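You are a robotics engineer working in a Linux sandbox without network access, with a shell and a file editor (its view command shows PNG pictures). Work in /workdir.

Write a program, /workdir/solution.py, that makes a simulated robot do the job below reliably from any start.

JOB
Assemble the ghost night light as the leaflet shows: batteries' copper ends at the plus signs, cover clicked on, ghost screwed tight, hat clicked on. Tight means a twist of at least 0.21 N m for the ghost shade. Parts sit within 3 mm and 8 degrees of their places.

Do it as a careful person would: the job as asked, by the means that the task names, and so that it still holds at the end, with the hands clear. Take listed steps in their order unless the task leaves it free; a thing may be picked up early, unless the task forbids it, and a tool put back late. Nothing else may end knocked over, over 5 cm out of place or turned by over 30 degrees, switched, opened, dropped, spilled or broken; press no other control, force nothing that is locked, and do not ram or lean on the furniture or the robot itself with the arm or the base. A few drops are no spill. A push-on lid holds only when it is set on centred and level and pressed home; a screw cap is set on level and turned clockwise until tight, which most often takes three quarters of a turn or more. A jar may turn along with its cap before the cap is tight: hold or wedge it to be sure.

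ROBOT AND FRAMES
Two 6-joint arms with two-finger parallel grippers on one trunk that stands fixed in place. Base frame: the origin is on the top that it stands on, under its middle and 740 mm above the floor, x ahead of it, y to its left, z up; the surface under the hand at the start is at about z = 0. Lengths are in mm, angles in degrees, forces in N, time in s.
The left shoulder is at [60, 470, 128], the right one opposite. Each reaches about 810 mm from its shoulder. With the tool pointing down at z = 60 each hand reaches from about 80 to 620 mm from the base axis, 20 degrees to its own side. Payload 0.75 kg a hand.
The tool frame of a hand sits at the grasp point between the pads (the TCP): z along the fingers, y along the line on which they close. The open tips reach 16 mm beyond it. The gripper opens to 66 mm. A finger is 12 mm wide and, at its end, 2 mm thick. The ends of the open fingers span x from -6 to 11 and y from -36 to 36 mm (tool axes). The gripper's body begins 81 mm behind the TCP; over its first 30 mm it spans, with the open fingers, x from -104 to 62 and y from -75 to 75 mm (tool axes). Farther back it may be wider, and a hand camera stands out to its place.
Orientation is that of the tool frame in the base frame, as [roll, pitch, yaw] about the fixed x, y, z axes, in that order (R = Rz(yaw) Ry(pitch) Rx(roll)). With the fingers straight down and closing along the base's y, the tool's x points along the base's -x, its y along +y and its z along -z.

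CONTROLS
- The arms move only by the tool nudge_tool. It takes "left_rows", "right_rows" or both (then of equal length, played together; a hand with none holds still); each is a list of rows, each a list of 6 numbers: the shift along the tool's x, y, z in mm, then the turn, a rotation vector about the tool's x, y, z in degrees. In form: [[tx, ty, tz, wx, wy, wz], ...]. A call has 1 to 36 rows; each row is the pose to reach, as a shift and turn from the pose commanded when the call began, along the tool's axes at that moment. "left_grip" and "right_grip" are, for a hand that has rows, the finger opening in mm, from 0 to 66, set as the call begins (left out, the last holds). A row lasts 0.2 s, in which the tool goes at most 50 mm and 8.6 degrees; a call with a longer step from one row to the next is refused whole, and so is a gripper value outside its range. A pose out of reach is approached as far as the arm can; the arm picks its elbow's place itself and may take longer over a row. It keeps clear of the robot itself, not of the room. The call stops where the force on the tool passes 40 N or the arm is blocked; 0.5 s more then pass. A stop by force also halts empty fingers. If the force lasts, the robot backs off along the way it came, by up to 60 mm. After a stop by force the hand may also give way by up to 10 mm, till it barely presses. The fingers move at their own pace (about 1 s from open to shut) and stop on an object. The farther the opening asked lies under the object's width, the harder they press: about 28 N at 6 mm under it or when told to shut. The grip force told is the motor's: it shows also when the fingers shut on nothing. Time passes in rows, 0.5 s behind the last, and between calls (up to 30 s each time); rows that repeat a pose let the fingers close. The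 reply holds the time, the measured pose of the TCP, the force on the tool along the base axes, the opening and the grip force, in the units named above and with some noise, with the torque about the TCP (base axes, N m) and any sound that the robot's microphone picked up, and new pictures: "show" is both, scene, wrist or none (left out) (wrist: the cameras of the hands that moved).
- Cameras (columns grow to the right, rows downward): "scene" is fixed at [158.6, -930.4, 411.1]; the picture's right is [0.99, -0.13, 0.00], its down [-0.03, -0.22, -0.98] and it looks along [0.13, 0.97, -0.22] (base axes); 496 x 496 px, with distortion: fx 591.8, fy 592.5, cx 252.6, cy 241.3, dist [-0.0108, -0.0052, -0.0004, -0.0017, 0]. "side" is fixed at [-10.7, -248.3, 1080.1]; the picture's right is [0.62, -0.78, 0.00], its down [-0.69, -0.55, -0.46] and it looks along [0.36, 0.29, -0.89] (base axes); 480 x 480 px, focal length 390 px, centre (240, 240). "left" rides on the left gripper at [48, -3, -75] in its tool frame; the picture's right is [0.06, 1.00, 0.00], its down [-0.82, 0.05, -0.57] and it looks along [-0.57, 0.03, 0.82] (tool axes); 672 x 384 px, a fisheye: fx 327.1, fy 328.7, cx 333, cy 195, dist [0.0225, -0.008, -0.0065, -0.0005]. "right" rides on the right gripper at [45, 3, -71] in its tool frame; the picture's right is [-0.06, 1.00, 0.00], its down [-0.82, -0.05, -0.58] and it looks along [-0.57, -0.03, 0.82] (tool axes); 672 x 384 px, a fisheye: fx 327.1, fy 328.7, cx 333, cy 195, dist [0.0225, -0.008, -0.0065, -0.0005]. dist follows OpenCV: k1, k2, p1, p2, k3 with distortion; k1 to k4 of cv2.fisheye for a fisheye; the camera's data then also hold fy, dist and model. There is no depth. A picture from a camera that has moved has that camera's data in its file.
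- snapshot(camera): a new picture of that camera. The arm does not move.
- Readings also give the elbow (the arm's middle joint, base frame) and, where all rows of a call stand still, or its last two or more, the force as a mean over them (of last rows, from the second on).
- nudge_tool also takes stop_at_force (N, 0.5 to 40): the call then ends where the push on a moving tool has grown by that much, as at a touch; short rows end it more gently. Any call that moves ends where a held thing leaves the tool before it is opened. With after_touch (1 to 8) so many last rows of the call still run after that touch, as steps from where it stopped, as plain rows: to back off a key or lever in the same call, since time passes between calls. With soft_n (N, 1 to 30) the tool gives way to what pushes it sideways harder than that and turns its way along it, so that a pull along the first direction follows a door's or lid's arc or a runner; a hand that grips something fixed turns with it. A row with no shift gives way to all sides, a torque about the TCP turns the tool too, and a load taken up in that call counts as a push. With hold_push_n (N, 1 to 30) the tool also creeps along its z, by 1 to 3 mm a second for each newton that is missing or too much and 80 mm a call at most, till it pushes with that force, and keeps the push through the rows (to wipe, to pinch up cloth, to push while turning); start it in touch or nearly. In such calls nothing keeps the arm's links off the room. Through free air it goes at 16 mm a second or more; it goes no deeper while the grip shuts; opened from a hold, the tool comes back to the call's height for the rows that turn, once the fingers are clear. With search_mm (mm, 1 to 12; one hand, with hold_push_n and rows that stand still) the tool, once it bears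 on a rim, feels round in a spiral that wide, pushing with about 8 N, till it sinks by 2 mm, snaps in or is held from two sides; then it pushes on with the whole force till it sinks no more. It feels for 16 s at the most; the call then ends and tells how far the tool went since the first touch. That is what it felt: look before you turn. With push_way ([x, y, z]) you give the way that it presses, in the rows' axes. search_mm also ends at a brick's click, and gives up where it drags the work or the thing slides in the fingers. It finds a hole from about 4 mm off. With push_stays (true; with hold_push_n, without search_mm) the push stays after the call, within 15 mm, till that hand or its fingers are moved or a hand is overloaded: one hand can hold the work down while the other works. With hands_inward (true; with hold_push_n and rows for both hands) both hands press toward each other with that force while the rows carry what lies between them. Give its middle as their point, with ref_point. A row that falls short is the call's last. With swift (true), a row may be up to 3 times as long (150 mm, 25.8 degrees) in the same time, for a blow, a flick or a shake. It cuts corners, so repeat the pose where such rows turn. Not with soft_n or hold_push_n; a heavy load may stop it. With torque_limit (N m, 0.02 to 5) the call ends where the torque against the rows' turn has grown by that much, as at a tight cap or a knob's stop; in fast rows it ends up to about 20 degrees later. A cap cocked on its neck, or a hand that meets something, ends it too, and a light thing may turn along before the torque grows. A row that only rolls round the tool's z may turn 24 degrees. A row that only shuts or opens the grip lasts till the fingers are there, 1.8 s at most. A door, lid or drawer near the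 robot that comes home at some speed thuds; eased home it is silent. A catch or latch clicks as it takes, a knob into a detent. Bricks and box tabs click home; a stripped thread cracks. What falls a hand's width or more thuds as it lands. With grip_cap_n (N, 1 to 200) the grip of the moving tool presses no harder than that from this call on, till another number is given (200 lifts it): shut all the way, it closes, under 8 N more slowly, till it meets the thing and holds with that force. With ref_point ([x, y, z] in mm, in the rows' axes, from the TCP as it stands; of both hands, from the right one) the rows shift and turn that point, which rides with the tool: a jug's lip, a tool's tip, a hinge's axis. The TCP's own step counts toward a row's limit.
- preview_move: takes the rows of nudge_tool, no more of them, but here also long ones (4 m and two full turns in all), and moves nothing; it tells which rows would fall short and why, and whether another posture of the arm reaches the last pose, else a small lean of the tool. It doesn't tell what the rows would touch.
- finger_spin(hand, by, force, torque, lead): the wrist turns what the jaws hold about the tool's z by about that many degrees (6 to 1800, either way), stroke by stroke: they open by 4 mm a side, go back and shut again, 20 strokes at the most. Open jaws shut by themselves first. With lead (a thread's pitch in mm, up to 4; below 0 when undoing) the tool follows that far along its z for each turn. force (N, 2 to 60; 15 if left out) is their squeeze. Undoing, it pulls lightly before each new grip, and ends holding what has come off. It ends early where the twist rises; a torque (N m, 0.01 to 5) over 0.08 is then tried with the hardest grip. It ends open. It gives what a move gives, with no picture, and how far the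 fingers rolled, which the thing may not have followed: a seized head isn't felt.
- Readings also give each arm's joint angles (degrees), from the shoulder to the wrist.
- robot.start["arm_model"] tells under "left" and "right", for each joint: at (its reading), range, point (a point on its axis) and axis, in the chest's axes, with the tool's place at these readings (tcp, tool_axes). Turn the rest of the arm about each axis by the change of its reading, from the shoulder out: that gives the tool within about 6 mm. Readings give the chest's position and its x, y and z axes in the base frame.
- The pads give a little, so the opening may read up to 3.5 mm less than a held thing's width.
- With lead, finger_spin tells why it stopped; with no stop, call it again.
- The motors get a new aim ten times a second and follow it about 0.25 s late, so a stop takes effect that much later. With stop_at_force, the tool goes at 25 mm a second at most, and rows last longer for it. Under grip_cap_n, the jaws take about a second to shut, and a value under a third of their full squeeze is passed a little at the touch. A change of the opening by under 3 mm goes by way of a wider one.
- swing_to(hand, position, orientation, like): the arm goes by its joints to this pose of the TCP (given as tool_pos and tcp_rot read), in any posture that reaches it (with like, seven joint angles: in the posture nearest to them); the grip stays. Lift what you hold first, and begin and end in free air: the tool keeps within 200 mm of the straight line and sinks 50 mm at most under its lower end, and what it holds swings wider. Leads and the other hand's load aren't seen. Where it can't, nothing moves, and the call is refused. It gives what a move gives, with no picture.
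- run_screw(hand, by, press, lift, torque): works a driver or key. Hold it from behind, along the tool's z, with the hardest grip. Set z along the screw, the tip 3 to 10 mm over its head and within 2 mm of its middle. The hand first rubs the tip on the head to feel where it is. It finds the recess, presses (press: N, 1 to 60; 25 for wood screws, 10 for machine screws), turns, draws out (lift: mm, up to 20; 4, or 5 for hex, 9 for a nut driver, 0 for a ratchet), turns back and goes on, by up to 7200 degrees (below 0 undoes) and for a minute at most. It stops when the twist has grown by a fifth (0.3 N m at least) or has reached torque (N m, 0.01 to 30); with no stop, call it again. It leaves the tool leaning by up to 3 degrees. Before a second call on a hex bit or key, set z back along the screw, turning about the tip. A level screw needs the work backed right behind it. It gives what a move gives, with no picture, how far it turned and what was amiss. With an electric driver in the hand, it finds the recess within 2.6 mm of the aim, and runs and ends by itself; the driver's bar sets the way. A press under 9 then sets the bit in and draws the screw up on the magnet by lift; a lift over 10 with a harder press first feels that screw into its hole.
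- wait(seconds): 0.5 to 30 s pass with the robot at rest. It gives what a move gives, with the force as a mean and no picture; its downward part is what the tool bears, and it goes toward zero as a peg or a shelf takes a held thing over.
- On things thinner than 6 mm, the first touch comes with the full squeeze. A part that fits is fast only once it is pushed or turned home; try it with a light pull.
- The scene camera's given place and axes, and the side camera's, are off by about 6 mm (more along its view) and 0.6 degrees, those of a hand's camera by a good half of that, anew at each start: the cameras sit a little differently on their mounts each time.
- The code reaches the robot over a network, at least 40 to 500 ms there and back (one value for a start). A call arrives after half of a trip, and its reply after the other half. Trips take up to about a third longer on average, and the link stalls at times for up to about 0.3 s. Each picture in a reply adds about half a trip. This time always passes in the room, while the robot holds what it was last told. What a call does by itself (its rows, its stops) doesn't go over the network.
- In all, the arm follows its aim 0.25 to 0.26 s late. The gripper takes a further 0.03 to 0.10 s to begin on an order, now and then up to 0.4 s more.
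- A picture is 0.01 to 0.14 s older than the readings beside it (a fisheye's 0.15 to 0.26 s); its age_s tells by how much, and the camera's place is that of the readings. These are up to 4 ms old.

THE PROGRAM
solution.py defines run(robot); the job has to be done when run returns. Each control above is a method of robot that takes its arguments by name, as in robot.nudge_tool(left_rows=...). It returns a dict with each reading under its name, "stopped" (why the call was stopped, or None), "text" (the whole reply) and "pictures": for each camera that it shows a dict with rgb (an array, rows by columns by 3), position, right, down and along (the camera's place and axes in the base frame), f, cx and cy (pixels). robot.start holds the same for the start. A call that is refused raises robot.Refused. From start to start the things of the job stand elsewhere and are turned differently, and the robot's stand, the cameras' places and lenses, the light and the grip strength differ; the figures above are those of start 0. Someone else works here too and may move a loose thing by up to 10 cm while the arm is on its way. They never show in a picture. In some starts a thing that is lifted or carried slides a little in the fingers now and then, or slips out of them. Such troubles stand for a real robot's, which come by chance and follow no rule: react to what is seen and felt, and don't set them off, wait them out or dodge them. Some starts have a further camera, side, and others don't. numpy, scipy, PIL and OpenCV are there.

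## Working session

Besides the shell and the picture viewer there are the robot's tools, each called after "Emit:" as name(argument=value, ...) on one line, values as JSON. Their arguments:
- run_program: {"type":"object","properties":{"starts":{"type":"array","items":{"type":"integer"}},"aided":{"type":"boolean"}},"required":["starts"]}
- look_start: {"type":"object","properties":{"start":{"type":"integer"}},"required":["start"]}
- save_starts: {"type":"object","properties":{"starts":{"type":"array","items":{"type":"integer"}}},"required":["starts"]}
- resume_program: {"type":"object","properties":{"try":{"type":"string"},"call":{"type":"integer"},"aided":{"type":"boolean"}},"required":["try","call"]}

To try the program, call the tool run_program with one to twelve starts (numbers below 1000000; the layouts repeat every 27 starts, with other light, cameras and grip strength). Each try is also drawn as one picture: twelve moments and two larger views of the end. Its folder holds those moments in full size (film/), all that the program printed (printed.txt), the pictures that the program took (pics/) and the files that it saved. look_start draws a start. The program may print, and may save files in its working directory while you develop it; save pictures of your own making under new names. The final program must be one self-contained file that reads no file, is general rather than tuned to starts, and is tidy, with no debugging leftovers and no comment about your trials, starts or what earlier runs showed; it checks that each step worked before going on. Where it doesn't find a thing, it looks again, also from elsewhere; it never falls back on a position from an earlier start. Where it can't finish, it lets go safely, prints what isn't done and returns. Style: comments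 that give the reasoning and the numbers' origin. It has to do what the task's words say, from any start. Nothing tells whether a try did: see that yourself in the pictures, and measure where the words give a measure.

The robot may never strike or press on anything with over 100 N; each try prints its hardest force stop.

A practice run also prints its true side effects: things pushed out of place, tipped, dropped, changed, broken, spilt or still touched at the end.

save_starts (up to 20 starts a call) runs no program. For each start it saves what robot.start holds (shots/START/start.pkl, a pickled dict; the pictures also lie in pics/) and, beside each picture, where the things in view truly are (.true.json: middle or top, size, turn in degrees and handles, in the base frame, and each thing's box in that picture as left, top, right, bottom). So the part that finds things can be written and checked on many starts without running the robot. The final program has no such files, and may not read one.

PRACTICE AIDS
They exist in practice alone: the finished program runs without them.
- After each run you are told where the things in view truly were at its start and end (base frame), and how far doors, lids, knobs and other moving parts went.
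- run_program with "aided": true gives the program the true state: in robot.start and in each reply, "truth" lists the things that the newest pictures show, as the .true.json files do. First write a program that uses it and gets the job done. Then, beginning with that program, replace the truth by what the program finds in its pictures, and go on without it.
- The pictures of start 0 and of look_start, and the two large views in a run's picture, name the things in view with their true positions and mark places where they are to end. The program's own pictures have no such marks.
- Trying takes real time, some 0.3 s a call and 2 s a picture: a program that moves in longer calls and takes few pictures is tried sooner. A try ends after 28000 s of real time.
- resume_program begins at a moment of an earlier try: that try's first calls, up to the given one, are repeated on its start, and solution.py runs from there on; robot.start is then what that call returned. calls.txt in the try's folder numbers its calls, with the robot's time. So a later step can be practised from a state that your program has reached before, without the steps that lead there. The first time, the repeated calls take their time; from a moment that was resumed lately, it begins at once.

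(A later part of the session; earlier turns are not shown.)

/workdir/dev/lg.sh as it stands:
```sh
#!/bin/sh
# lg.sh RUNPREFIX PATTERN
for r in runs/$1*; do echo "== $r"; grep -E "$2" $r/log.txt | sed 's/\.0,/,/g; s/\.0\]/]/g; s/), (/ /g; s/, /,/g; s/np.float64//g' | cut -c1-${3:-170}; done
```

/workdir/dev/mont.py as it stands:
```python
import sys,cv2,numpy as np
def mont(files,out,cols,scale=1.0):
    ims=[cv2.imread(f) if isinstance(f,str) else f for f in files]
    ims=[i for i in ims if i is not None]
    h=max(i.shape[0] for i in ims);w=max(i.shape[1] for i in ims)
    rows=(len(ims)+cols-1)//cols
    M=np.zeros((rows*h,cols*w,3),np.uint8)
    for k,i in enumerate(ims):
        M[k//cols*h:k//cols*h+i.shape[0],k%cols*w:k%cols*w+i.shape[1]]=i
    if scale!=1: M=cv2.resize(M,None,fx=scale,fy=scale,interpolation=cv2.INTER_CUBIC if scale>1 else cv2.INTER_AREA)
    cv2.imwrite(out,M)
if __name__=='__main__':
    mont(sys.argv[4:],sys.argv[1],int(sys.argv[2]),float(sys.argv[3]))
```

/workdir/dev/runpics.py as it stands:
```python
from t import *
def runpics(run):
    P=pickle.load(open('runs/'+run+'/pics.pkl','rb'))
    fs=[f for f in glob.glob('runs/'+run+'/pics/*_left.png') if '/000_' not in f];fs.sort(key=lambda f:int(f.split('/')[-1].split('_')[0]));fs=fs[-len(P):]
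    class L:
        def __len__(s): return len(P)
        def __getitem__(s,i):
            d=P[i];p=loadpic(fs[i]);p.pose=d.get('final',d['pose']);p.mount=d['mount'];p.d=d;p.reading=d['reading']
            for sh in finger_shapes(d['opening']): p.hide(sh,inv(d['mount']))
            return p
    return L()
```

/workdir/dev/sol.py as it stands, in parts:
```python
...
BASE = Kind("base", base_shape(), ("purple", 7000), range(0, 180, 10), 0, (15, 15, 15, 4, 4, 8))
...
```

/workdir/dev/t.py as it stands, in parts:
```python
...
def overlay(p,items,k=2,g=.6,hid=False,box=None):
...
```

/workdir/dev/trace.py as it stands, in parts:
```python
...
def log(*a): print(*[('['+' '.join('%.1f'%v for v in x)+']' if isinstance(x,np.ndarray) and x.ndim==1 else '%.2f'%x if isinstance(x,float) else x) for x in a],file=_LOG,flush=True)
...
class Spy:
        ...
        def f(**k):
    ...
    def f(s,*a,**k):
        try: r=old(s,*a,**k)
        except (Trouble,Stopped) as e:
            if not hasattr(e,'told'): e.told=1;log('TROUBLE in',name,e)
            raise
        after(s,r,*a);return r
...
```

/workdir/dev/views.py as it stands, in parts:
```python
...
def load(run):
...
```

View /workdir/runs/026_start11/film.png

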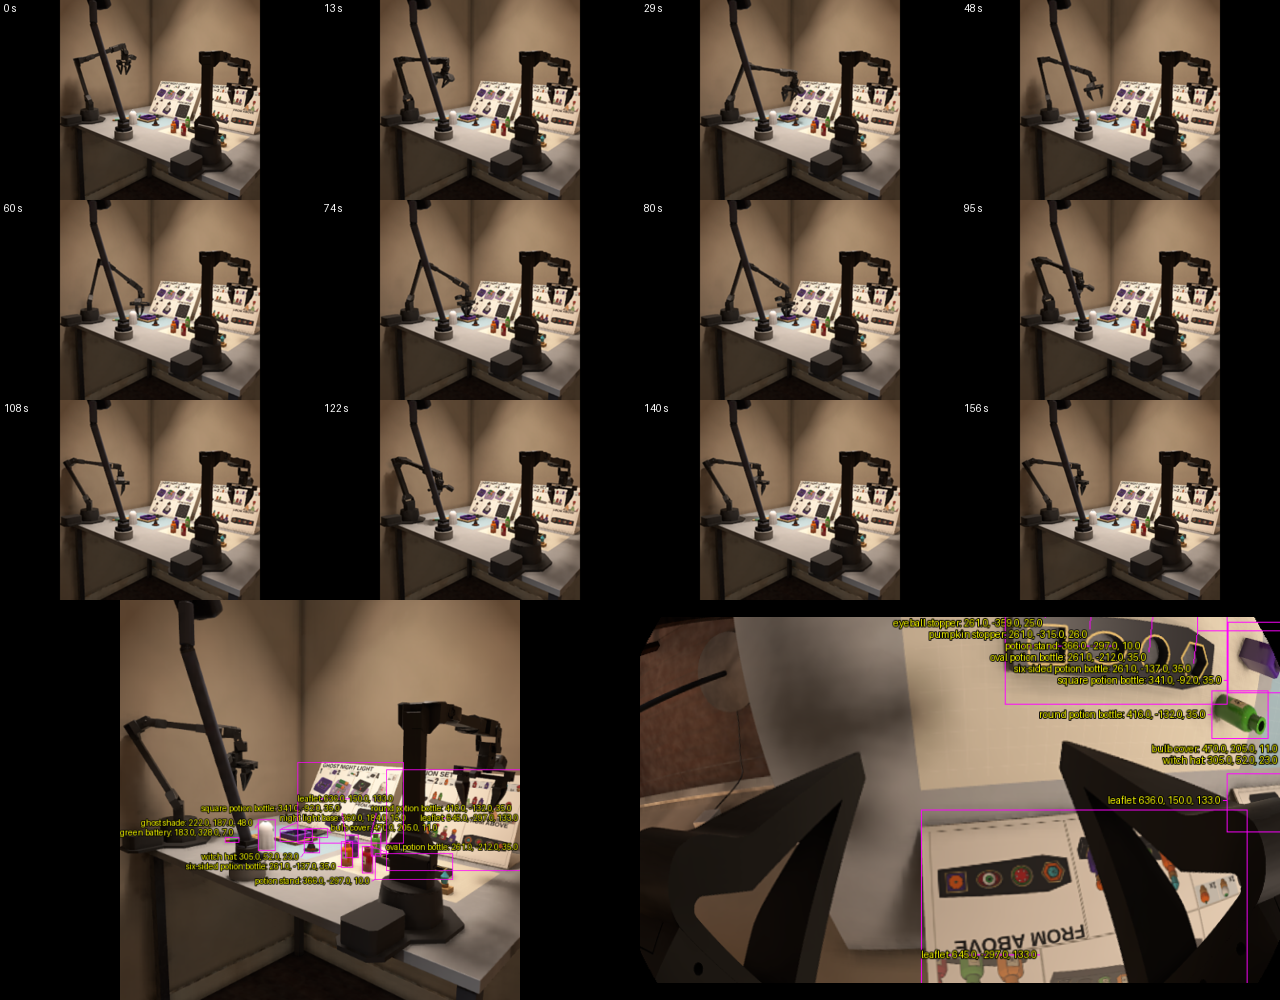

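```bash
cd /workdir && grep -B14 -A6 -m1 'passed its limit' runs/026_start6/log.txt | cut -c1-170; grep -B12 -A4 -m1 "'pop'" runs/026_start6/log.txt | sed 's/\.0,/,/g; s/\.0\]/]/g'| cut -c1-200;grep 'LOWER' runs/026_start6/log.txt | sed 's/\.0,/,/g; s/\.0\]/]/g'| cut -c1-150
```

```text
spot 27 BATTERY [-3.3 1.3 0.4 2.1 -0.5 -0.1] z 6.68 m 0.91 s 1.00 
TRI 15.18 3.19
  #76 t110 nudge [-13.4 -8.1 63.2 -14.4 -7.3 2.0] {'left_grip': 32.0} @ [304.2 294.3 78.1] F [12, -8, 0] Mz -0.01 g 32.10  
MOVED #77 bulb cover [444.0, 371.0, 11.0] -111.00 0
spot 28 BATTERY [-0.8 -2.6 -7.7 -0.0 -0.0 0.2] z 7.43 m 0.92 s 1.00 
  #78 t112 nudge [-3.3 -1.1 31.8 -0.8 -0.5 -0.1]  @ [304.4 291.9 54.6] F [2, -2, 8] Mz 0.03 g 32.10  
  #79 t113 nudge [-0.9 -2.3 -0.0 1.6 0.3 0.3]  @ [301.1 292.8 51.7] F [-5, 4, 0] Mz -0.09 g 32.10  
spot 29 BATTERY [-0.3 -3.1 -6.3 -0.0 -0.0 0.0] z 8.87 m 0.82 s 1.00 
  #81 t115 nudge [-0.5 1.5 19.1 0.3 0.1 -0.1]  @ [301.5 291.2 33.3] F [1, -1, 6] Mz 0.03 g 32.10  
spot 30 BATTERY [-0.7 -1.2 -5.6 -0.0 -0.0 0.0] z 9.54 m 0.83 s 1.00 
  #83 t116 nudge [1.1 -0.1 9.8 -0.3 -0.1 -0.1]  @ [301.7 291.8 24.0] F [1, -3, 6] Mz 0.05 g 32.10  
spot 31 BATTERY [0.6 -1.5 -1.8 -0.0 0.0 -0.2] z 10.54 m 0.67 s 1.00 
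  #85 t118 nudge [-0.0 0.0 0.0 -0.0 -0.0 0.0] {'left_grip': 0.0} @ [301.4 292.8 22.8] F [4, -4, 7] Mz 0.02 g 16.50  
FETCHED battery [-1.0 0.0 -12.1 4.9 -0.2 179.9] [([299.0, 289.0, 14.0], 78.0, 5), ([345.0, 183.0, 18.0], -90.0, 32)]
  #86 t119 nudge [-76.0 104.3 -68.1 4.9 0.8 167.3]  @ [303.1 291.1 28.7] F [3, -3, 7] Mz -0.03 g 13.20 stopped in row 3 (left hand): the force on the tool passed its limi
TROUBLE in insert_battery stopped in row 3 (left hand): the force on the tool passed its limit at 50 N (the readings are from after the stop); the commanded pose is now t
  #87 t126 nudge [-76.0 101.5 -58.1 5.1 -0.6 167.3]  @ [375.6 190.8 76.2] F [-12, 13, -4] Mz -0.02 g 13.20  
spot 32 BATTERY [-0.0 2.1 -1.3 -0.0 0.0 -0.3] z 64.65 m 0.79 s 0.68 
base 32 True [-0.2 0.5 0.0 0.0 0.0 -0.0] 0.98 0.40
held [0.2 -0.0 -12.1 4.9 -0.0 179.7] [376.9 177.7 65.9] [([372.0, 186.0, 66.0], -90.0, 0)]
  #89 t128 nudge [6.5 -3.9 16.8 0.8 0.6 -0.2]  @ [381.4 183.4 62.3] F [4, -2, 5] Mz 0.05 g 13.20  
  #261 t376 nudge [-0.1 -0.3 -6.0 0.0 -0.0 -0]  @ [362.7 188.3 91.5] F [1, 1, 0] Mz 0.01 g 52.80  
  #262 t378 nudge [0.0 0.0 0.0 0.0 -0.0 -0] {'left_grip': 66.0} @ [361.2 188.7 91.2] F [-1, 2, -1] Mz -0.05 g 66.00  
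  #263 t382 nudge [0.0 0.0 0.0 0.0 -0.0 31.6]  @ [360.4 189.1 91.8] F [-4, 4, 0] Mz -0.03 g 66.00  
  #264 t382 nudge [2.0 -0.2 0.0 0.2 0.7 5]  @ [361.8 187.6 91.7] F [-4, 4, 2] Mz 0.04 g 66.00  
  #265 t384 nudge [-0.0 0.0 0.0 0.0 -0.0 -0] {'left_grip': 0.0} @ [363.2 188.4 91.8] F [-4, 7, 0] Mz -0.06 g 52.80  
  #266 t385 nudge [0.1 0.2 6.0 0.0 -0.0 -0]  @ [363.8 187.3 91.5] F [8, -4, 15] Mz 0.07 g 52.80  
  #267 t395 nudge [-0.0 0.0 0.5 0.0 -0.0 45] {'torque_limit': 0.265} @ [364.1 187.5 90.8] F [7, -4, 12] Mz 0.20 g 52.80  
  #268 t396 nudge [0.0 0.0 -0.0 -0.0 0.0 -1.6]  @ [364.1 187.5 90.8] F [4, -2, 10] Mz -0.05 g 52.80  
twist False (45, 1.25, 0.265) [] [([361, 182, 36], 90, 0), ([360, 182, 83], 139, 0)]
  #269 t404 nudge [0.0 0.0 0.5 0.0 0.0 45] {'torque_limit': 0.265} @ [364.0 187.7 90.6] F [-2, 2, -1] Mz -0.21 g 52.80 stopped in row 18 (left hand): the torque grew by the amount asked; the commanded
  #270 t405 nudge [1.4 -1.4 -1.9 0.2 0.3 -0.6]  @ [364.4 187.9 90.7] F [-2, 5, -3] Mz -0.14 g 52.80  
twist True (45, 1.25, 0.265) [] [([361, 183, 37], 91, 0), ([360, 183, 83], 121, 0)]
  #271 t408 nudge [0.0 0.0 0.5 -0.0 -0.0 45] {'torque_limit': 0.265} @ [364.4 187.7 91] F [-2, 2, -2] Mz 0.00 g 52.80 stopped in row 8 (left hand): the torque grew by the amount asked; the commanded p
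  #272 t409 nudge [1.5 -1.3 -1.5 0.1 0.3 -0.5]  @ [364.4 187.6 91.2] F [-4, 5, -3] Mz -0.07 g 52.80  
twist True (45, 1.25, 0.265) ['pop'] [([361, 183, 37], 89, 1), ([360, 183, 83], 115, 1)]
  #273 t411 nudge [0.0 -0.0 0.0 -0.0 0.0 -0] {'left_grip': 66.0} @ [364.3 187.3 91.3] F [1, -1, -2] Mz -0.04 g 66.00  
  #274 t414 nudge [-3.6 0.7 -89.9 -0.0 0.0 -0]  @ [362.8 187.5 170.7] F [-2, 2, -9] Mz -0.01 g 66.00  
LOWER battery True [1.0 1.5 -0.4 -0.5 0.4 0.1] [([299, 289, 14], 78, 5), ([347, 182, 17], -89, 5), ([362, 182, 15], -90, 0)]
LOWER battery True [2.0 0.2 -0.3 0.2 0.0 0.1] [([375, 183, 17], -91, 1), ([345, 183, 18], -90, 32), ([360, 183, 15], -90, 0)]
LOWER cover False [4.2 -4.3 2.6 -1.8 -1.1 0.1] [([365, 180, 41], 0, 0), ([362, 182, 15], -90, 0)]
LOWER cover False [-0.9 -0.7 3.1 -1.0 -0.9 0] [([360, 183, 41], 0, 0), ([360, 184, 15], -90, 0)]
LOWER cover True [0.8 -0.9 -0.9 -0.3 -0.9 0.2] [([360, 184, 37], 90, 0), ([360, 183, 15], -90, 0)]
LOWER ghost False [-0.2 0.8 0.6 -1.0 -0.9 0] [([360, 184, 90], 110, 0), ([360, 184, 15], -90, 0)]
LOWER hat True [0.8 -0.1 0.7 0.3 0.5 -0.1] [([362, 182, 147], -125, 0), ([361, 183, 15], -91, 0)]
```

```bash
cd /workdir && cat > dev/ov.py <<'E'
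from runpics import *
# ov.py run:idx[:shapeprefix] ... cols scale
ims=[]
for a in sys.argv[1:-2]:
    run,i,*n=a.split(':');p=runpics(run)[int(i)];F=[f for f in p.d['fits'] if n and f[0].startswith(n[0])][-1:]
    ims.append(overlay(p,[(getattr(sol,f[0],BASE.shape),f[2]) for f in F],k=2))
mont(ims,'pics/m.png',int(sys.argv[-2]),float(sys.argv[-1])/2)
E
./py dev/ov.py 026_start1:27:BATT 026_start1:28:BATT 026_start6:23:BATT 026_start6:60:GHO 2 1.1; grep -A9 'spot 27' runs/026_start1/log.txt | grep spot; dev/lg.sh '026_start[41]' 'LOWER ghost|twist True' 120
```

```text
spot 27 BATTERY [-1.5 3.1 0.0 -0.0 -0.0 -0.2] z 16.50 m 0.29 s 0.92 FAIL
spot 28 BATTERY [-9.9 0.8 0.0 -0.0 -0.0 1.4] z 16.51 m 0.91 s 1.00 
spot 29 BATTERY [-9.6 0.7 0.0 -0.0 -0.0 -1.5] z 16.51 m 0.79 s 1.00 
spot 30 BATTERY [-8.0 1.0 0.0 0.0 0.0 0.1] z 16.51 m 0.94 s 1.00 
spot 31 BATTERY [-7.7 2.1 0.0 -0.0 0.0 1.1] z 16.50 m 0.97 s 1.00 
== runs/026_start1
== runs/026_start10
LOWER ghost False [-0.7 -0.2 1.5 -0.2 -0.0 -0] [([311,183,90],149,0 [311,183,15],-91,0)]
twist True (45,1.25,0.265) [] [([312,183,36],-90,0 [312,183,82],157,0)]
twist True (45,1.25,0.265) [] [([312,183,36],-90,0 [312,183,82],156,0)]
== runs/026_start11
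== runs/026_start12
LOWER ghost False [-1.9 1.8 3.8 -0.3 -0.7 0] [([357,186,94],15,2 [360,184,15],-90,0)]
LOWER ghost False [1.2 -1.3 0.8 -1.2 -0.4 0.1] [([360,184,91],15,1 [360,183,16],-90,1)]
twist True (45,1.25,0.265) [] [([361,183,36],90,0 [361,183,82],22,0)]
twist True (45,1.25,0.265) [] [([361,183,36],90,0 [361,183,82],21,0)]
== runs/026_start13
LOWER ghost False [0.5 -0.6 1.6 -1.2 -1.2 0.1] [([360,184,91],-100,1 [360,184,16],-90,1)]
twist True (45,1.25,0.265) [] [([361,183,37],-90,1 [360,183,83],-87,1)]
twist True (45,1.25,0.265) [] [([361,183,37],-90,1 [360,183,83],-90,1)]
== runs/026_start4
LOWER ghost False [0.6 -0.4 0.6 -0.2 -0.1 0.1] [([311,183,90],-120,0 [311,184,15],-90,0)]
twist True (45,1.25,0.265) [] [([312,183,36],-90,0 [311,183,82],-109,0)]
twist True (45,1.25,0.265) [] [([311,183,36],-90,0 [311,183,82],-111,0)]
```

View /workdir/pics/m.png

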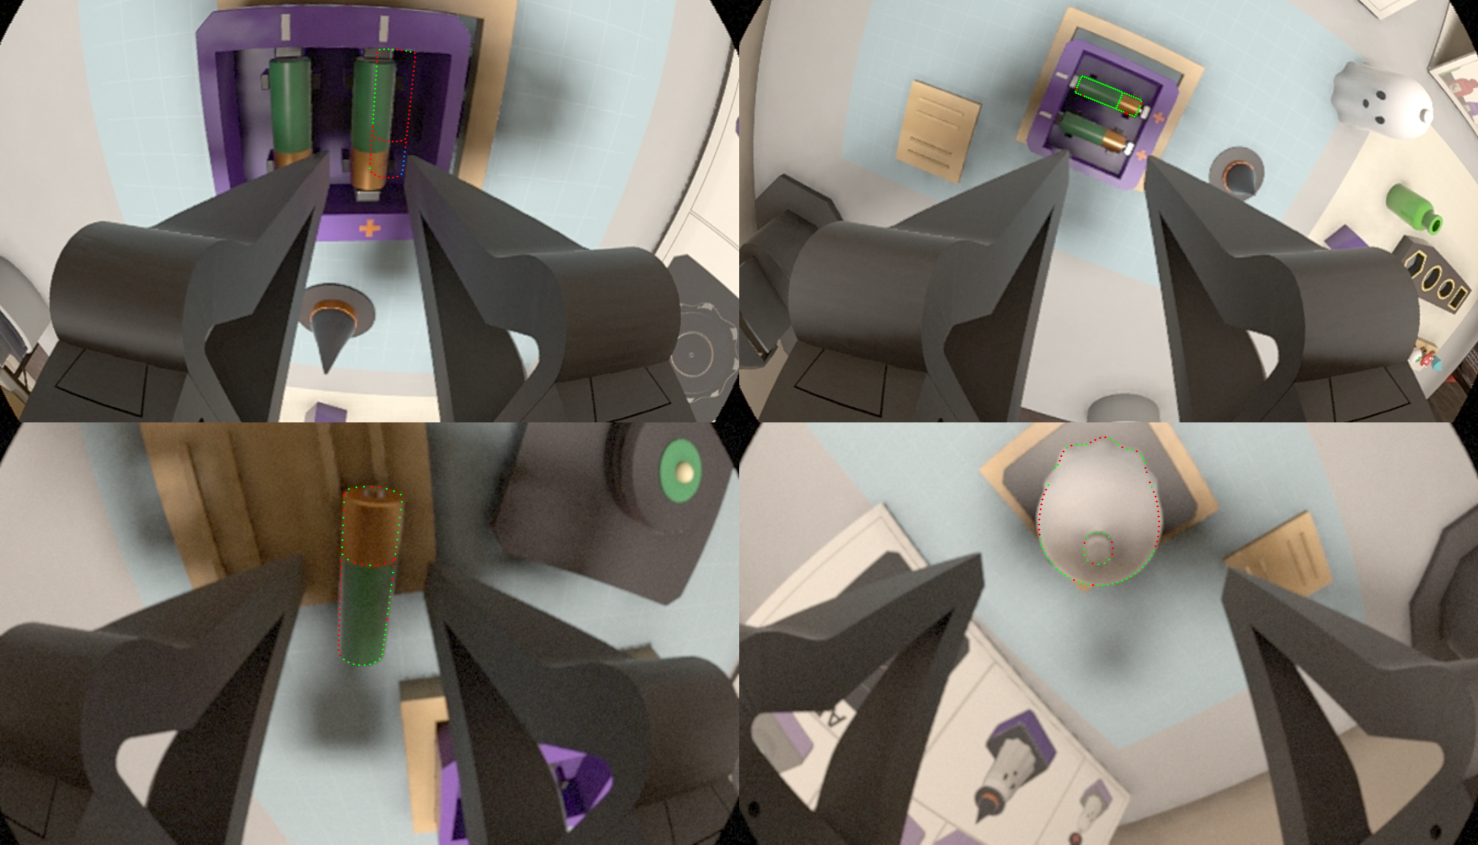

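```bash
cd /workdir && grep -B13 -m1 'spot 27' runs/026_start1/log.txt | sed 's/\.0,/,/g; s/\.0\]/]/g'| cut -c1-150;  grep -A3 -m1 'LOWER' runs/026_start1/log.txt | sed 's/\.0,/,/g; s/\.0\]/]/g'| cut -c1-150; grep -B12 -A1 'missed the hat' runs/026_start12/log.txt | cut -c1-140; grep 'LOWER hat' runs/026_start12/log.txt | cut -c1-140;  grep -B12 -m1 'LOWER ghost' runs/026_start12/log.txt | cut -c1-100
```

```text
  #85 t126 nudge [-0.1 -0.2 2.0 0.1 -0.0 0]  @ [375.5 179.7 38.5] F [1, 1, 10] Mz 0.02 g 13.10  
  #86 t127 nudge [0.4 -0.5 2.0 0.1 0.1 0]  @ [375.5 179.6 37.2] F [3, 0, 10] Mz 0.01 g 13.00  
  #87 t128 nudge [0.5 -0.5 2.0 0.2 0.1 0]  @ [375.7 181.3 33.2] F [0, 1, 8] Mz -0.04 g 13.10  
  #88 t130 nudge [-0.8 -0.6 2.0 0.2 -0.3 -0.2]  @ [375.7 181.1 33.1] F [1, 0, 12] Mz -0.04 g 13.10  
  #89 t130 nudge [-0.7 -0.6 2.0 0.2 -0.2 -0.2]  @ [375.8 181.0 32.7] F [2, 2, 13] Mz -0.03 g 13.00  
  #90 t132 nudge [0.0 0.1 2.0 -0.0 -0.0 -0]  @ [376.0 180.9 31.5] F [3, 1, 15] Mz -0.08 g 13.00  
  #91 t132 nudge [0.0 0.1 2.0 -0.0 -0.0 -0]  @ [375.8 180.8 30.7] F [2, 2, 15] Mz -0.06 g 13.10  
  #92 t134 nudge [0.0 0.1 2.0 -0.0 -0.0 -0]  @ [375.9 180.7 28.8] F [2, 2, 16] Mz -0.06 g 13.10  
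  #93 t135 nudge [0.0 0.1 2.0 -0.0 -0.0 -0]  @ [376.0 180.7 26.5] F [3, 2, 15] Mz -0.05 g 13.10  {'heard': 'snap'}
  #94 t136 nudge [-0.1 -0.2 -5.2 -0.0 -0.0 -0]  @ [375.9 180.8 26.2] F [-2, 5, 8] Mz -0.03 g 13.00  
LOWER battery True [1.0 0.6 -0.7 -0.7 -0.1 0.4] [([346, 182, 17], -90, 22), ([376, 182, 17], -90, 101), ([361, 182, 15], -90, 0)]
  #95 t137 nudge [0.0 -0.0 0.0 -0.0 -0.0 -0] {'left_grip': 22.0} @ [372.3 179.6 22.6] F [-2, 4, 3] Mz -0.06 g 22.00  
  #96 t140 nudge [-1.0 -2.7 -69.9 -0.0 -0.0 -0]  @ [368.0 182.3 74.9] F [-1, 1, -9] Mz -0.05 g 22.00  
spot 27 BATTERY [-1.5 3.1 0.0 -0.0 -0.0 -0.2] z 16.50 m 0.29 s 0.92 FAIL
LOWER battery True [1.2 1.9 0.0 -0.4 0.5 -0.2] [([346, 182, 16], -90, 1), ([251, 382, 7], 48, 114), ([361, 182, 15], -90, 0)]
  #56 t89 nudge [0.0 0.0 0.0 -0.0 -0.0 -0] {'left_grip': 22.0} @ [345.3 179.7 26.4] F [3, -1, 4] Mz -0.01 g 22.00  
  #57 t91 nudge [-1.6 -3.0 -69.9 -0.0 -0.0 -0]  @ [341.9 182.1 79] F [1, 2, -10] Mz 0.00 g 22.00  
spot 18 BATTERY [-0.7 -1.0 -0.0 -0.0 -0.0 1] z 16.48 m 0.86 s 1.00 
spot 50 HAT [-0.6 1.2 -0.7 -0.2 0.1 0.0] z -2.41 m 0.96 s 1.00 
  #253 t502 nudge [-2.4 -0.2 38.1 0.7 0.4 0.4]  @ [413.9 44.1 75.4] F [3, -5, 7] Mz 0.03 g 46.00  
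  #254 t503 nudge [3.9 -4.0 0.1 -0.3 0.1 0.0]  @ [408.1 51.8 54.0] F [18, -21, 1] Mz -0.01 g 46.00  
  #255 t505 nudge [-3.6 2.2 -0.1 -1.5 -1.6 -0.0]  @ [410.1 47.4 53.5] F [19, -21, 1] Mz -0.01 g 46.00  
spot 51 HAT [-0.2 0.1 0.7 0.3 -0.1 -0.0] z -1.75 m 1.00 s 1.00 
  #257 t508 nudge [-0.5 -0.1 24.8 0.2 -0.2 0.0]  @ [410.2 45.8 40.7] F [9, -10, 2] Mz -0.01 g 46.00  
  #258 t509 nudge [2.3 -0.4 0.0 0.1 0.6 0.1]  @ [409.7 47.9 40.2] F [-2, 2, -2] Mz 0.02 g 46.00  
spot 52 HAT [0.2 -0.1 0.2 0.2 0.1 0.0] z -1.51 m 1.00 s 1.00 
  #260 t512 nudge [-1.2 0.7 17.8 0.7 0.2 0.1]  @ [410.8 47.7 28.7] F [-13, 16, 0] Mz 0.02 g 46.00  
spot 53 HAT [0.0 0.1 -0.0 0.1 -0.0 -0.0] z -1.55 m 0.97 s 0.88 
  #262 t515 nudge [-0.0 0.0 0.0 0.0 0.0 -0.0] {'left_grip': 0.0} @ [411.9 46.9 28.6] F [-8, 8, 2] Mz 0.06 g 22.70  
  #263 t518 nudge [-0.0 0.0 0.0 0.0 0.0 -0.0] {'left_grip': 46.0} @ [412.2 46.9 28.5] F [-6, 10, 0] Mz 0.02 g 45.80  
TROUBLE in fetch the fingers missed the hat
  #264 t522 nudge [50.1 -70.9 -182.6 2.4 5.2 -51.6]  @ [342.3 94.8 197.1] F [10, -15, 3] Mz -0.05 g 45.80  
LOWER hat False [-2.9 1.8 7.2 -1.1 -0.2 0.1] [([354.0, 188.0, 153.0], 136.0, 7), ([360.0, 183.0, 15.0], -90.0, 0)]
LOWER hat True [0.6 -0.1 1.1 0.1 0.0 -0.1] [([359.0, 184.0, 147.0], 135.0, 1), ([360.0, 184.0, 15.0], -90.0, 1)]
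  #171 t314 nudge [0.6 -1.3 2.0 0.4 0.1 0.2]  @ [359.2 184.9 123.9] F [6, -8, 1] Mz -0.02 g 51.70  
  #172 t316 nudge [0.5 0.3 2.0 -0.1 0.0 -0.1]  @ [359.9 185.3 123.3] F [6, -8, 2] Mz 0.02 g 51.70  
  #173 t317 nudge [0.8 -0.2 2.0 0.0 0.1 -0.1]  @ [359.9 185.3 123.0] F [5, -5, 2] Mz -0.03 g 51.70  
  #174 t319 nudge [0.7 -0.2 2.0 0.1 0.1 0.2]  @ [359.5 185.7 122.0] F [5, -4, 4] Mz 0.02 g 51.70  
  #175 t320 nudge [0.3 -0.1 2.0 0.0 -0.0 0.0]  @ [359.0 186.1 120.1] F [6, -4, 4] Mz 0.04 g 51.70  
  #176 t322 nudge [0.3 -0.1 2.0 0.0 -0.0 0.0]  @ [359.0 185.8 119.8] F [3, -2, 3] Mz 0.04 g 51.70  
  #177 t323 nudge [0.3 -0.1 2.0 0.0 -0.0 0.0]  @ [359.4 185.5 118.7] F [3, -3, 5] Mz 0.03 g 51.70  
  #178 t325 nudge [0.3 -0.1 2.0 0.0 -0.0 0.0]  @ [359.6 184.8 118.6] F [1, 0, 4] Mz 0.01 g 51.70  
  #179 t326 nudge [0.3 -0.1 2.0 0.0 -0.0 0.0]  @ [359.3 185.2 116.7] F [1, -1, 6] Mz 0.02 g 51.70  
  #180 t328 nudge [0.3 -0.1 2.0 0.0 -0.0 0.0]  @ [359.9 184.7 114.5] F [2, -1, 6] Mz 0.04 g 51.70  
  #181 t329 nudge [0.3 -0.1 2.0 0.0 -0.0 0.0]  @ [359.8 184.7 113.6] F [1, -1, 6] Mz 0.06 g 51.70  
  #182 t331 nudge [-1.5 0.3 -9.1 0.0 -0.0 0.0]  @ [357.5 186.8 113.0] F [-5, 5, -6] Mz -0.01 g 51.70
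LOWER ghost False [-1.9 1.8 3.8 -0.3 -0.7 0.0] [([357.0, 186.0, 94.0], 15.0, 2), ([360.0, 184.0, 15.
```

```bash
cd /workdir && cat > dev/jl.py <<'E'
from t import *
import re
run=sys.argv[1];a,b=int(sys.argv[2]),int(sys.argv[3]);S=pickle.load(open('runs/%s/states.pkl'%run,'rb'))
for l in open('runs/%s/log.txt'%run):
    m=re.match(r'  #(\d+) (t\d+) nudge (\[.*?\]).*@ \[(.*?)\] F (\[.*?\])',l)
    if m and a<=int(m.group(1))<=b:
        n=int(m.group(1));p=np.array(m.group(4).split(),float);print(n,m.group(2),m.group(3),p,'lag',(p-S[n]['hand']['aim'][:3,3]).round(1),m.group(5))
E
./py dev/jl.py 026_start12 160 182; ./py dev/jl.py 026_start12 250 262
```

```text
160 t295 [0.3 0.7 0.0 -0.2 0.1 -0.0] [511.1  90.3  66.6] lag [-0.8 -0.8  1.8] [-4, 4, 2]
162 t298 [0.0 -0.0 -0.0 -0.0 -0.0 0.0] [511.8  90.7  66.3] lag [-0.1 -0.4  1.5] [-15, 13, 0]
163 t303 [160.5 -28.8 -119.2 0.1 0.4 0.9] [366.2 182.  154.3] lag [ 4.4 -2.3 -8.5] [11, -10, 0]
165 t306 [6.9 -2.4 12.8 -0.2 -2.0 0.1] [359.1 185.9 141. ] lag [ 2.6 -0.7 -8.2] [12, -11, 2]
167 t308 [-0.5 -0.1 12.8 0.1 -1.2 0.0] [359.7 184.2 129.5] lag [ 1.2 -1.  -7.1] [10, -8, 2]
168 t310 [0.6 0.5 2.0 -0.2 0.1 -0.0] [359.  185.  127.8] lag [ 0.3 -0.8 -6.8] [10, -11, 1]
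169 t311 [-0.1 0.4 2.0 -0.1 -0.1 -0.1] [359.3 185.1 127.8] lag [ 0.  -0.7 -4.8] [8, -9, 2]
170 t313 [0.1 0.2 2.0 -0.1 -0.1 -0.2] [360.8 186.2 125.7] lag [ 1.2  0.3 -5. ] [10, -7, 3]
171 t314 [0.6 -1.3 2.0 0.4 0.1 0.2] [359.2 184.9 123.9] lag [ 0.6 -0.3 -4.7] [6, -8, 1]
172 t316 [0.5 0.3 2.0 -0.1 0.0 -0.1] [359.9 185.3 123.3] lag [ 1.1 -0.2 -3.3] [6, -8, 2]
173 t317 [0.8 -0.2 2.0 0.0 0.1 -0.1] [359.9 185.3 123. ] lag [ 1.5 -0.4 -1.5] [5, -5, 2]
174 t319 [0.7 -0.2 2.0 0.1 0.1 0.2] [359.5 185.7 122. ] lag [ 1.5 -0.2 -0.4] [5, -4, 4]
175 t320 [0.3 -0.1 2.0 0.0 -0.0 0.0] [359.  186.1 120.1] lag [ 1.   0.2 -0.3] [6, -4, 4]
176 t322 [0.3 -0.1 2.0 0.0 -0.0 0.0] [359.  185.8 119.8] lag [ 1.  -0.1  1.4] [3, -2, 3]
177 t323 [0.3 -0.1 2.0 0.0 -0.0 0.0] [359.4 185.5 118.7] lag [ 1.4 -0.4  2.3] [3, -3, 5]
178 t325 [0.3 -0.1 2.0 0.0 -0.0 0.0] [359.6 184.8 118.6] lag [ 1.6 -1.1  4.2] [1, 0, 4]
179 t326 [0.3 -0.1 2.0 0.0 -0.0 0.0] [359.3 185.2 116.7] lag [ 1.3 -0.7  4.3] [1, -1, 6]
180 t328 [0.3 -0.1 2.0 0.0 -0.0 0.0] [359.9 184.7 114.5] lag [ 1.9 -1.2  4.1] [2, -1, 6]
181 t329 [0.3 -0.1 2.0 0.0 -0.0 0.0] [359.8 184.7 113.6] lag [ 1.8 -1.2  5.2] [1, -1, 6]
182 t331 [-1.5 0.3 -9.1 0.0 -0.0 0.0] [357.5 186.8 113. ] lag [-0.5  0.9 -4.7] [-5, 5, -6]
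251 t499 [80.1 -126.0 69.5 0.3 -0.4 143.2] [410.2  48.6 110.6] lag [-0.4  1.5  3.4] [-2, 1, 3]
253 t502 [-2.4 -0.2 38.1 0.7 0.4 0.4] [413.9  44.1  75.4] lag [ 3.  -1.5  6.3] [3, -5, 7]
254 t503 [3.9 -4.0 0.1 -0.3 0.1 0.0] [408.1  51.8  54. ] lag [  1.1   2.1 -15.1] [18, -21, 1]
255 t505 [-3.6 2.2 -0.1 -1.5 -1.6 -0.0] [410.1  47.4  53.5] lag [  1.1   1.5 -15.6] [19, -21, 1]
257 t508 [-0.5 -0.1 24.8 0.2 -0.2 0.0] [410.2  45.8  40.7] lag [ 0.5  0.2 -3.6] [9, -10, 2]
258 t509 [2.3 -0.4 0.0 0.1 0.6 0.1] [409.7  47.9  40.2] lag [ 0.3  0.  -4.1] [-2, 2, -2]
260 t512 [-1.2 0.7 17.8 0.7 0.2 0.1] [410.8  47.7  28.7] lag [0.3 0.9 2.2] [-13, 16, 0]
262 t515 [-0.0 0.0 0.0 0.0 0.0 -0.0] [411.9  46.9  28.6] lag [1.4 0.1 2.1] [-8, 8, 2]
```

```bash
cd /workdir && cat > /tmp/a.py <<'E'
from t import *
import re
for r in sorted(glob.glob('runs/02[16]_*')):
    S=pickle.load(open(r+'/states.pkl','rb'));seq=[];o=r[5:]
    for l in open(r+'/log.txt'):
        m=re.match(r'  #(\d+) (t\d+) nudge \[(.*?)\].*@ \[(.*?)\] F (\[.*?\])',l)
        if m:
            n=int(m.group(1));p=np.array(m.group(4).split(),float);st=np.array(m.group(3).split(),float)
            if n in S and abs(st[2]-2)<.5: seq.append((p[2],p[2]-S[n]['hand']['aim'][2,3],eval(m.group(5))[2]))
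        if l.startswith('held'):seq=[]
        if l.startswith('LOWER') and len(o)<150:
            a=np.array(seq);fr=a[a[:,0]>a[-1,0]+9]
            o+=' | %s%s %s %.0f/%d'%(l[6],'+' if 'True' in l else '-','%.0f..%.0f'%(fr[:,1].min(),fr[:,1].max()) if len(fr) else '',a[-1,1],a[-1,2])
    print(o)
E
./py /tmp/a.py
```

```text
021_start23 | b+ 4..7 12/16 | b+ 3..4 7/9 | c- -6..3 8/14 | c+ -2..4 9/15 | g- -7..-1 5/15 | h+ -4..1 5/9
021_start3 | b+ 1..5 8/13 | b+ 4..5 8/11 | c-  16/26 | c- -1..4 13/23 | c- 2..5 18/26 | c+ -2..5 6/10 | g- -6..1 5/8 | h+ 7..8 7/6
021_start5 | b+ 3..5 7/10 | b+ 5..5 8/8 | c+ 4..5 4/5 | g- 4..5 9/17 | h+ -3..3 8/15
026_start1 | b+ 4..5 7/12 | b+ 3..8 12/15 | b- -0..8 15/27 | b- 2..7 13/15 | b- 4..6 17/20 | b- 4..11 19/21 | b- 4..7 19/23
026_start10 | b+ 5..6 7/12 | b+ 1..6 6/13 | c- 5..5 15/26 | c- -1..5 9/18 | c+ 1..5 6/8 | g- -3..2 10/23 | h+ -1..2 6/6
026_start11 | b+ 3..4 7/10
026_start12 | b+ 4..6 8/12 | b+ 5..5 9/10 | c- 6..6 18/25 | c+ 2..6 9/12 | g- -7..-2 5/6 | g- -2..3 5/6 | h- -6..-2 8/14 | h+ 5..7 7/9
026_start13 | b+ 1..2 3/10 | b+ 2..3 4/12 | c-  15/26 | c+ -3..2 7/20 | g- -5..2 6/15 | h+ -1..2 8/15
026_start2 | b+ -3..3 6/10 | b+ 3..7 10/16
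026_start4 | b+ 4..5 6/10 | b+ 4..4 7/10 | c+ 4..4 7/14 | g- -3..3 5/11 | h+ -5..1 6/5
026_start6 | b+ 3..7 11/16 | b+ -3..-2 2/10 | c- -3..-2 12/29 | c- -8..-2 3/15 | c+ -8..-1 0/11 | g- -10..-3 0/16 | h+ 7..7 8/8
026_start8 | b+ -1..6 8/13 | b+ 1..4 5/11 | c+ 2..3 5/11
026_start9 | b+ -0..4 7/9 | b+ 3..4 6/12 | c+ 3..4 5/7
```

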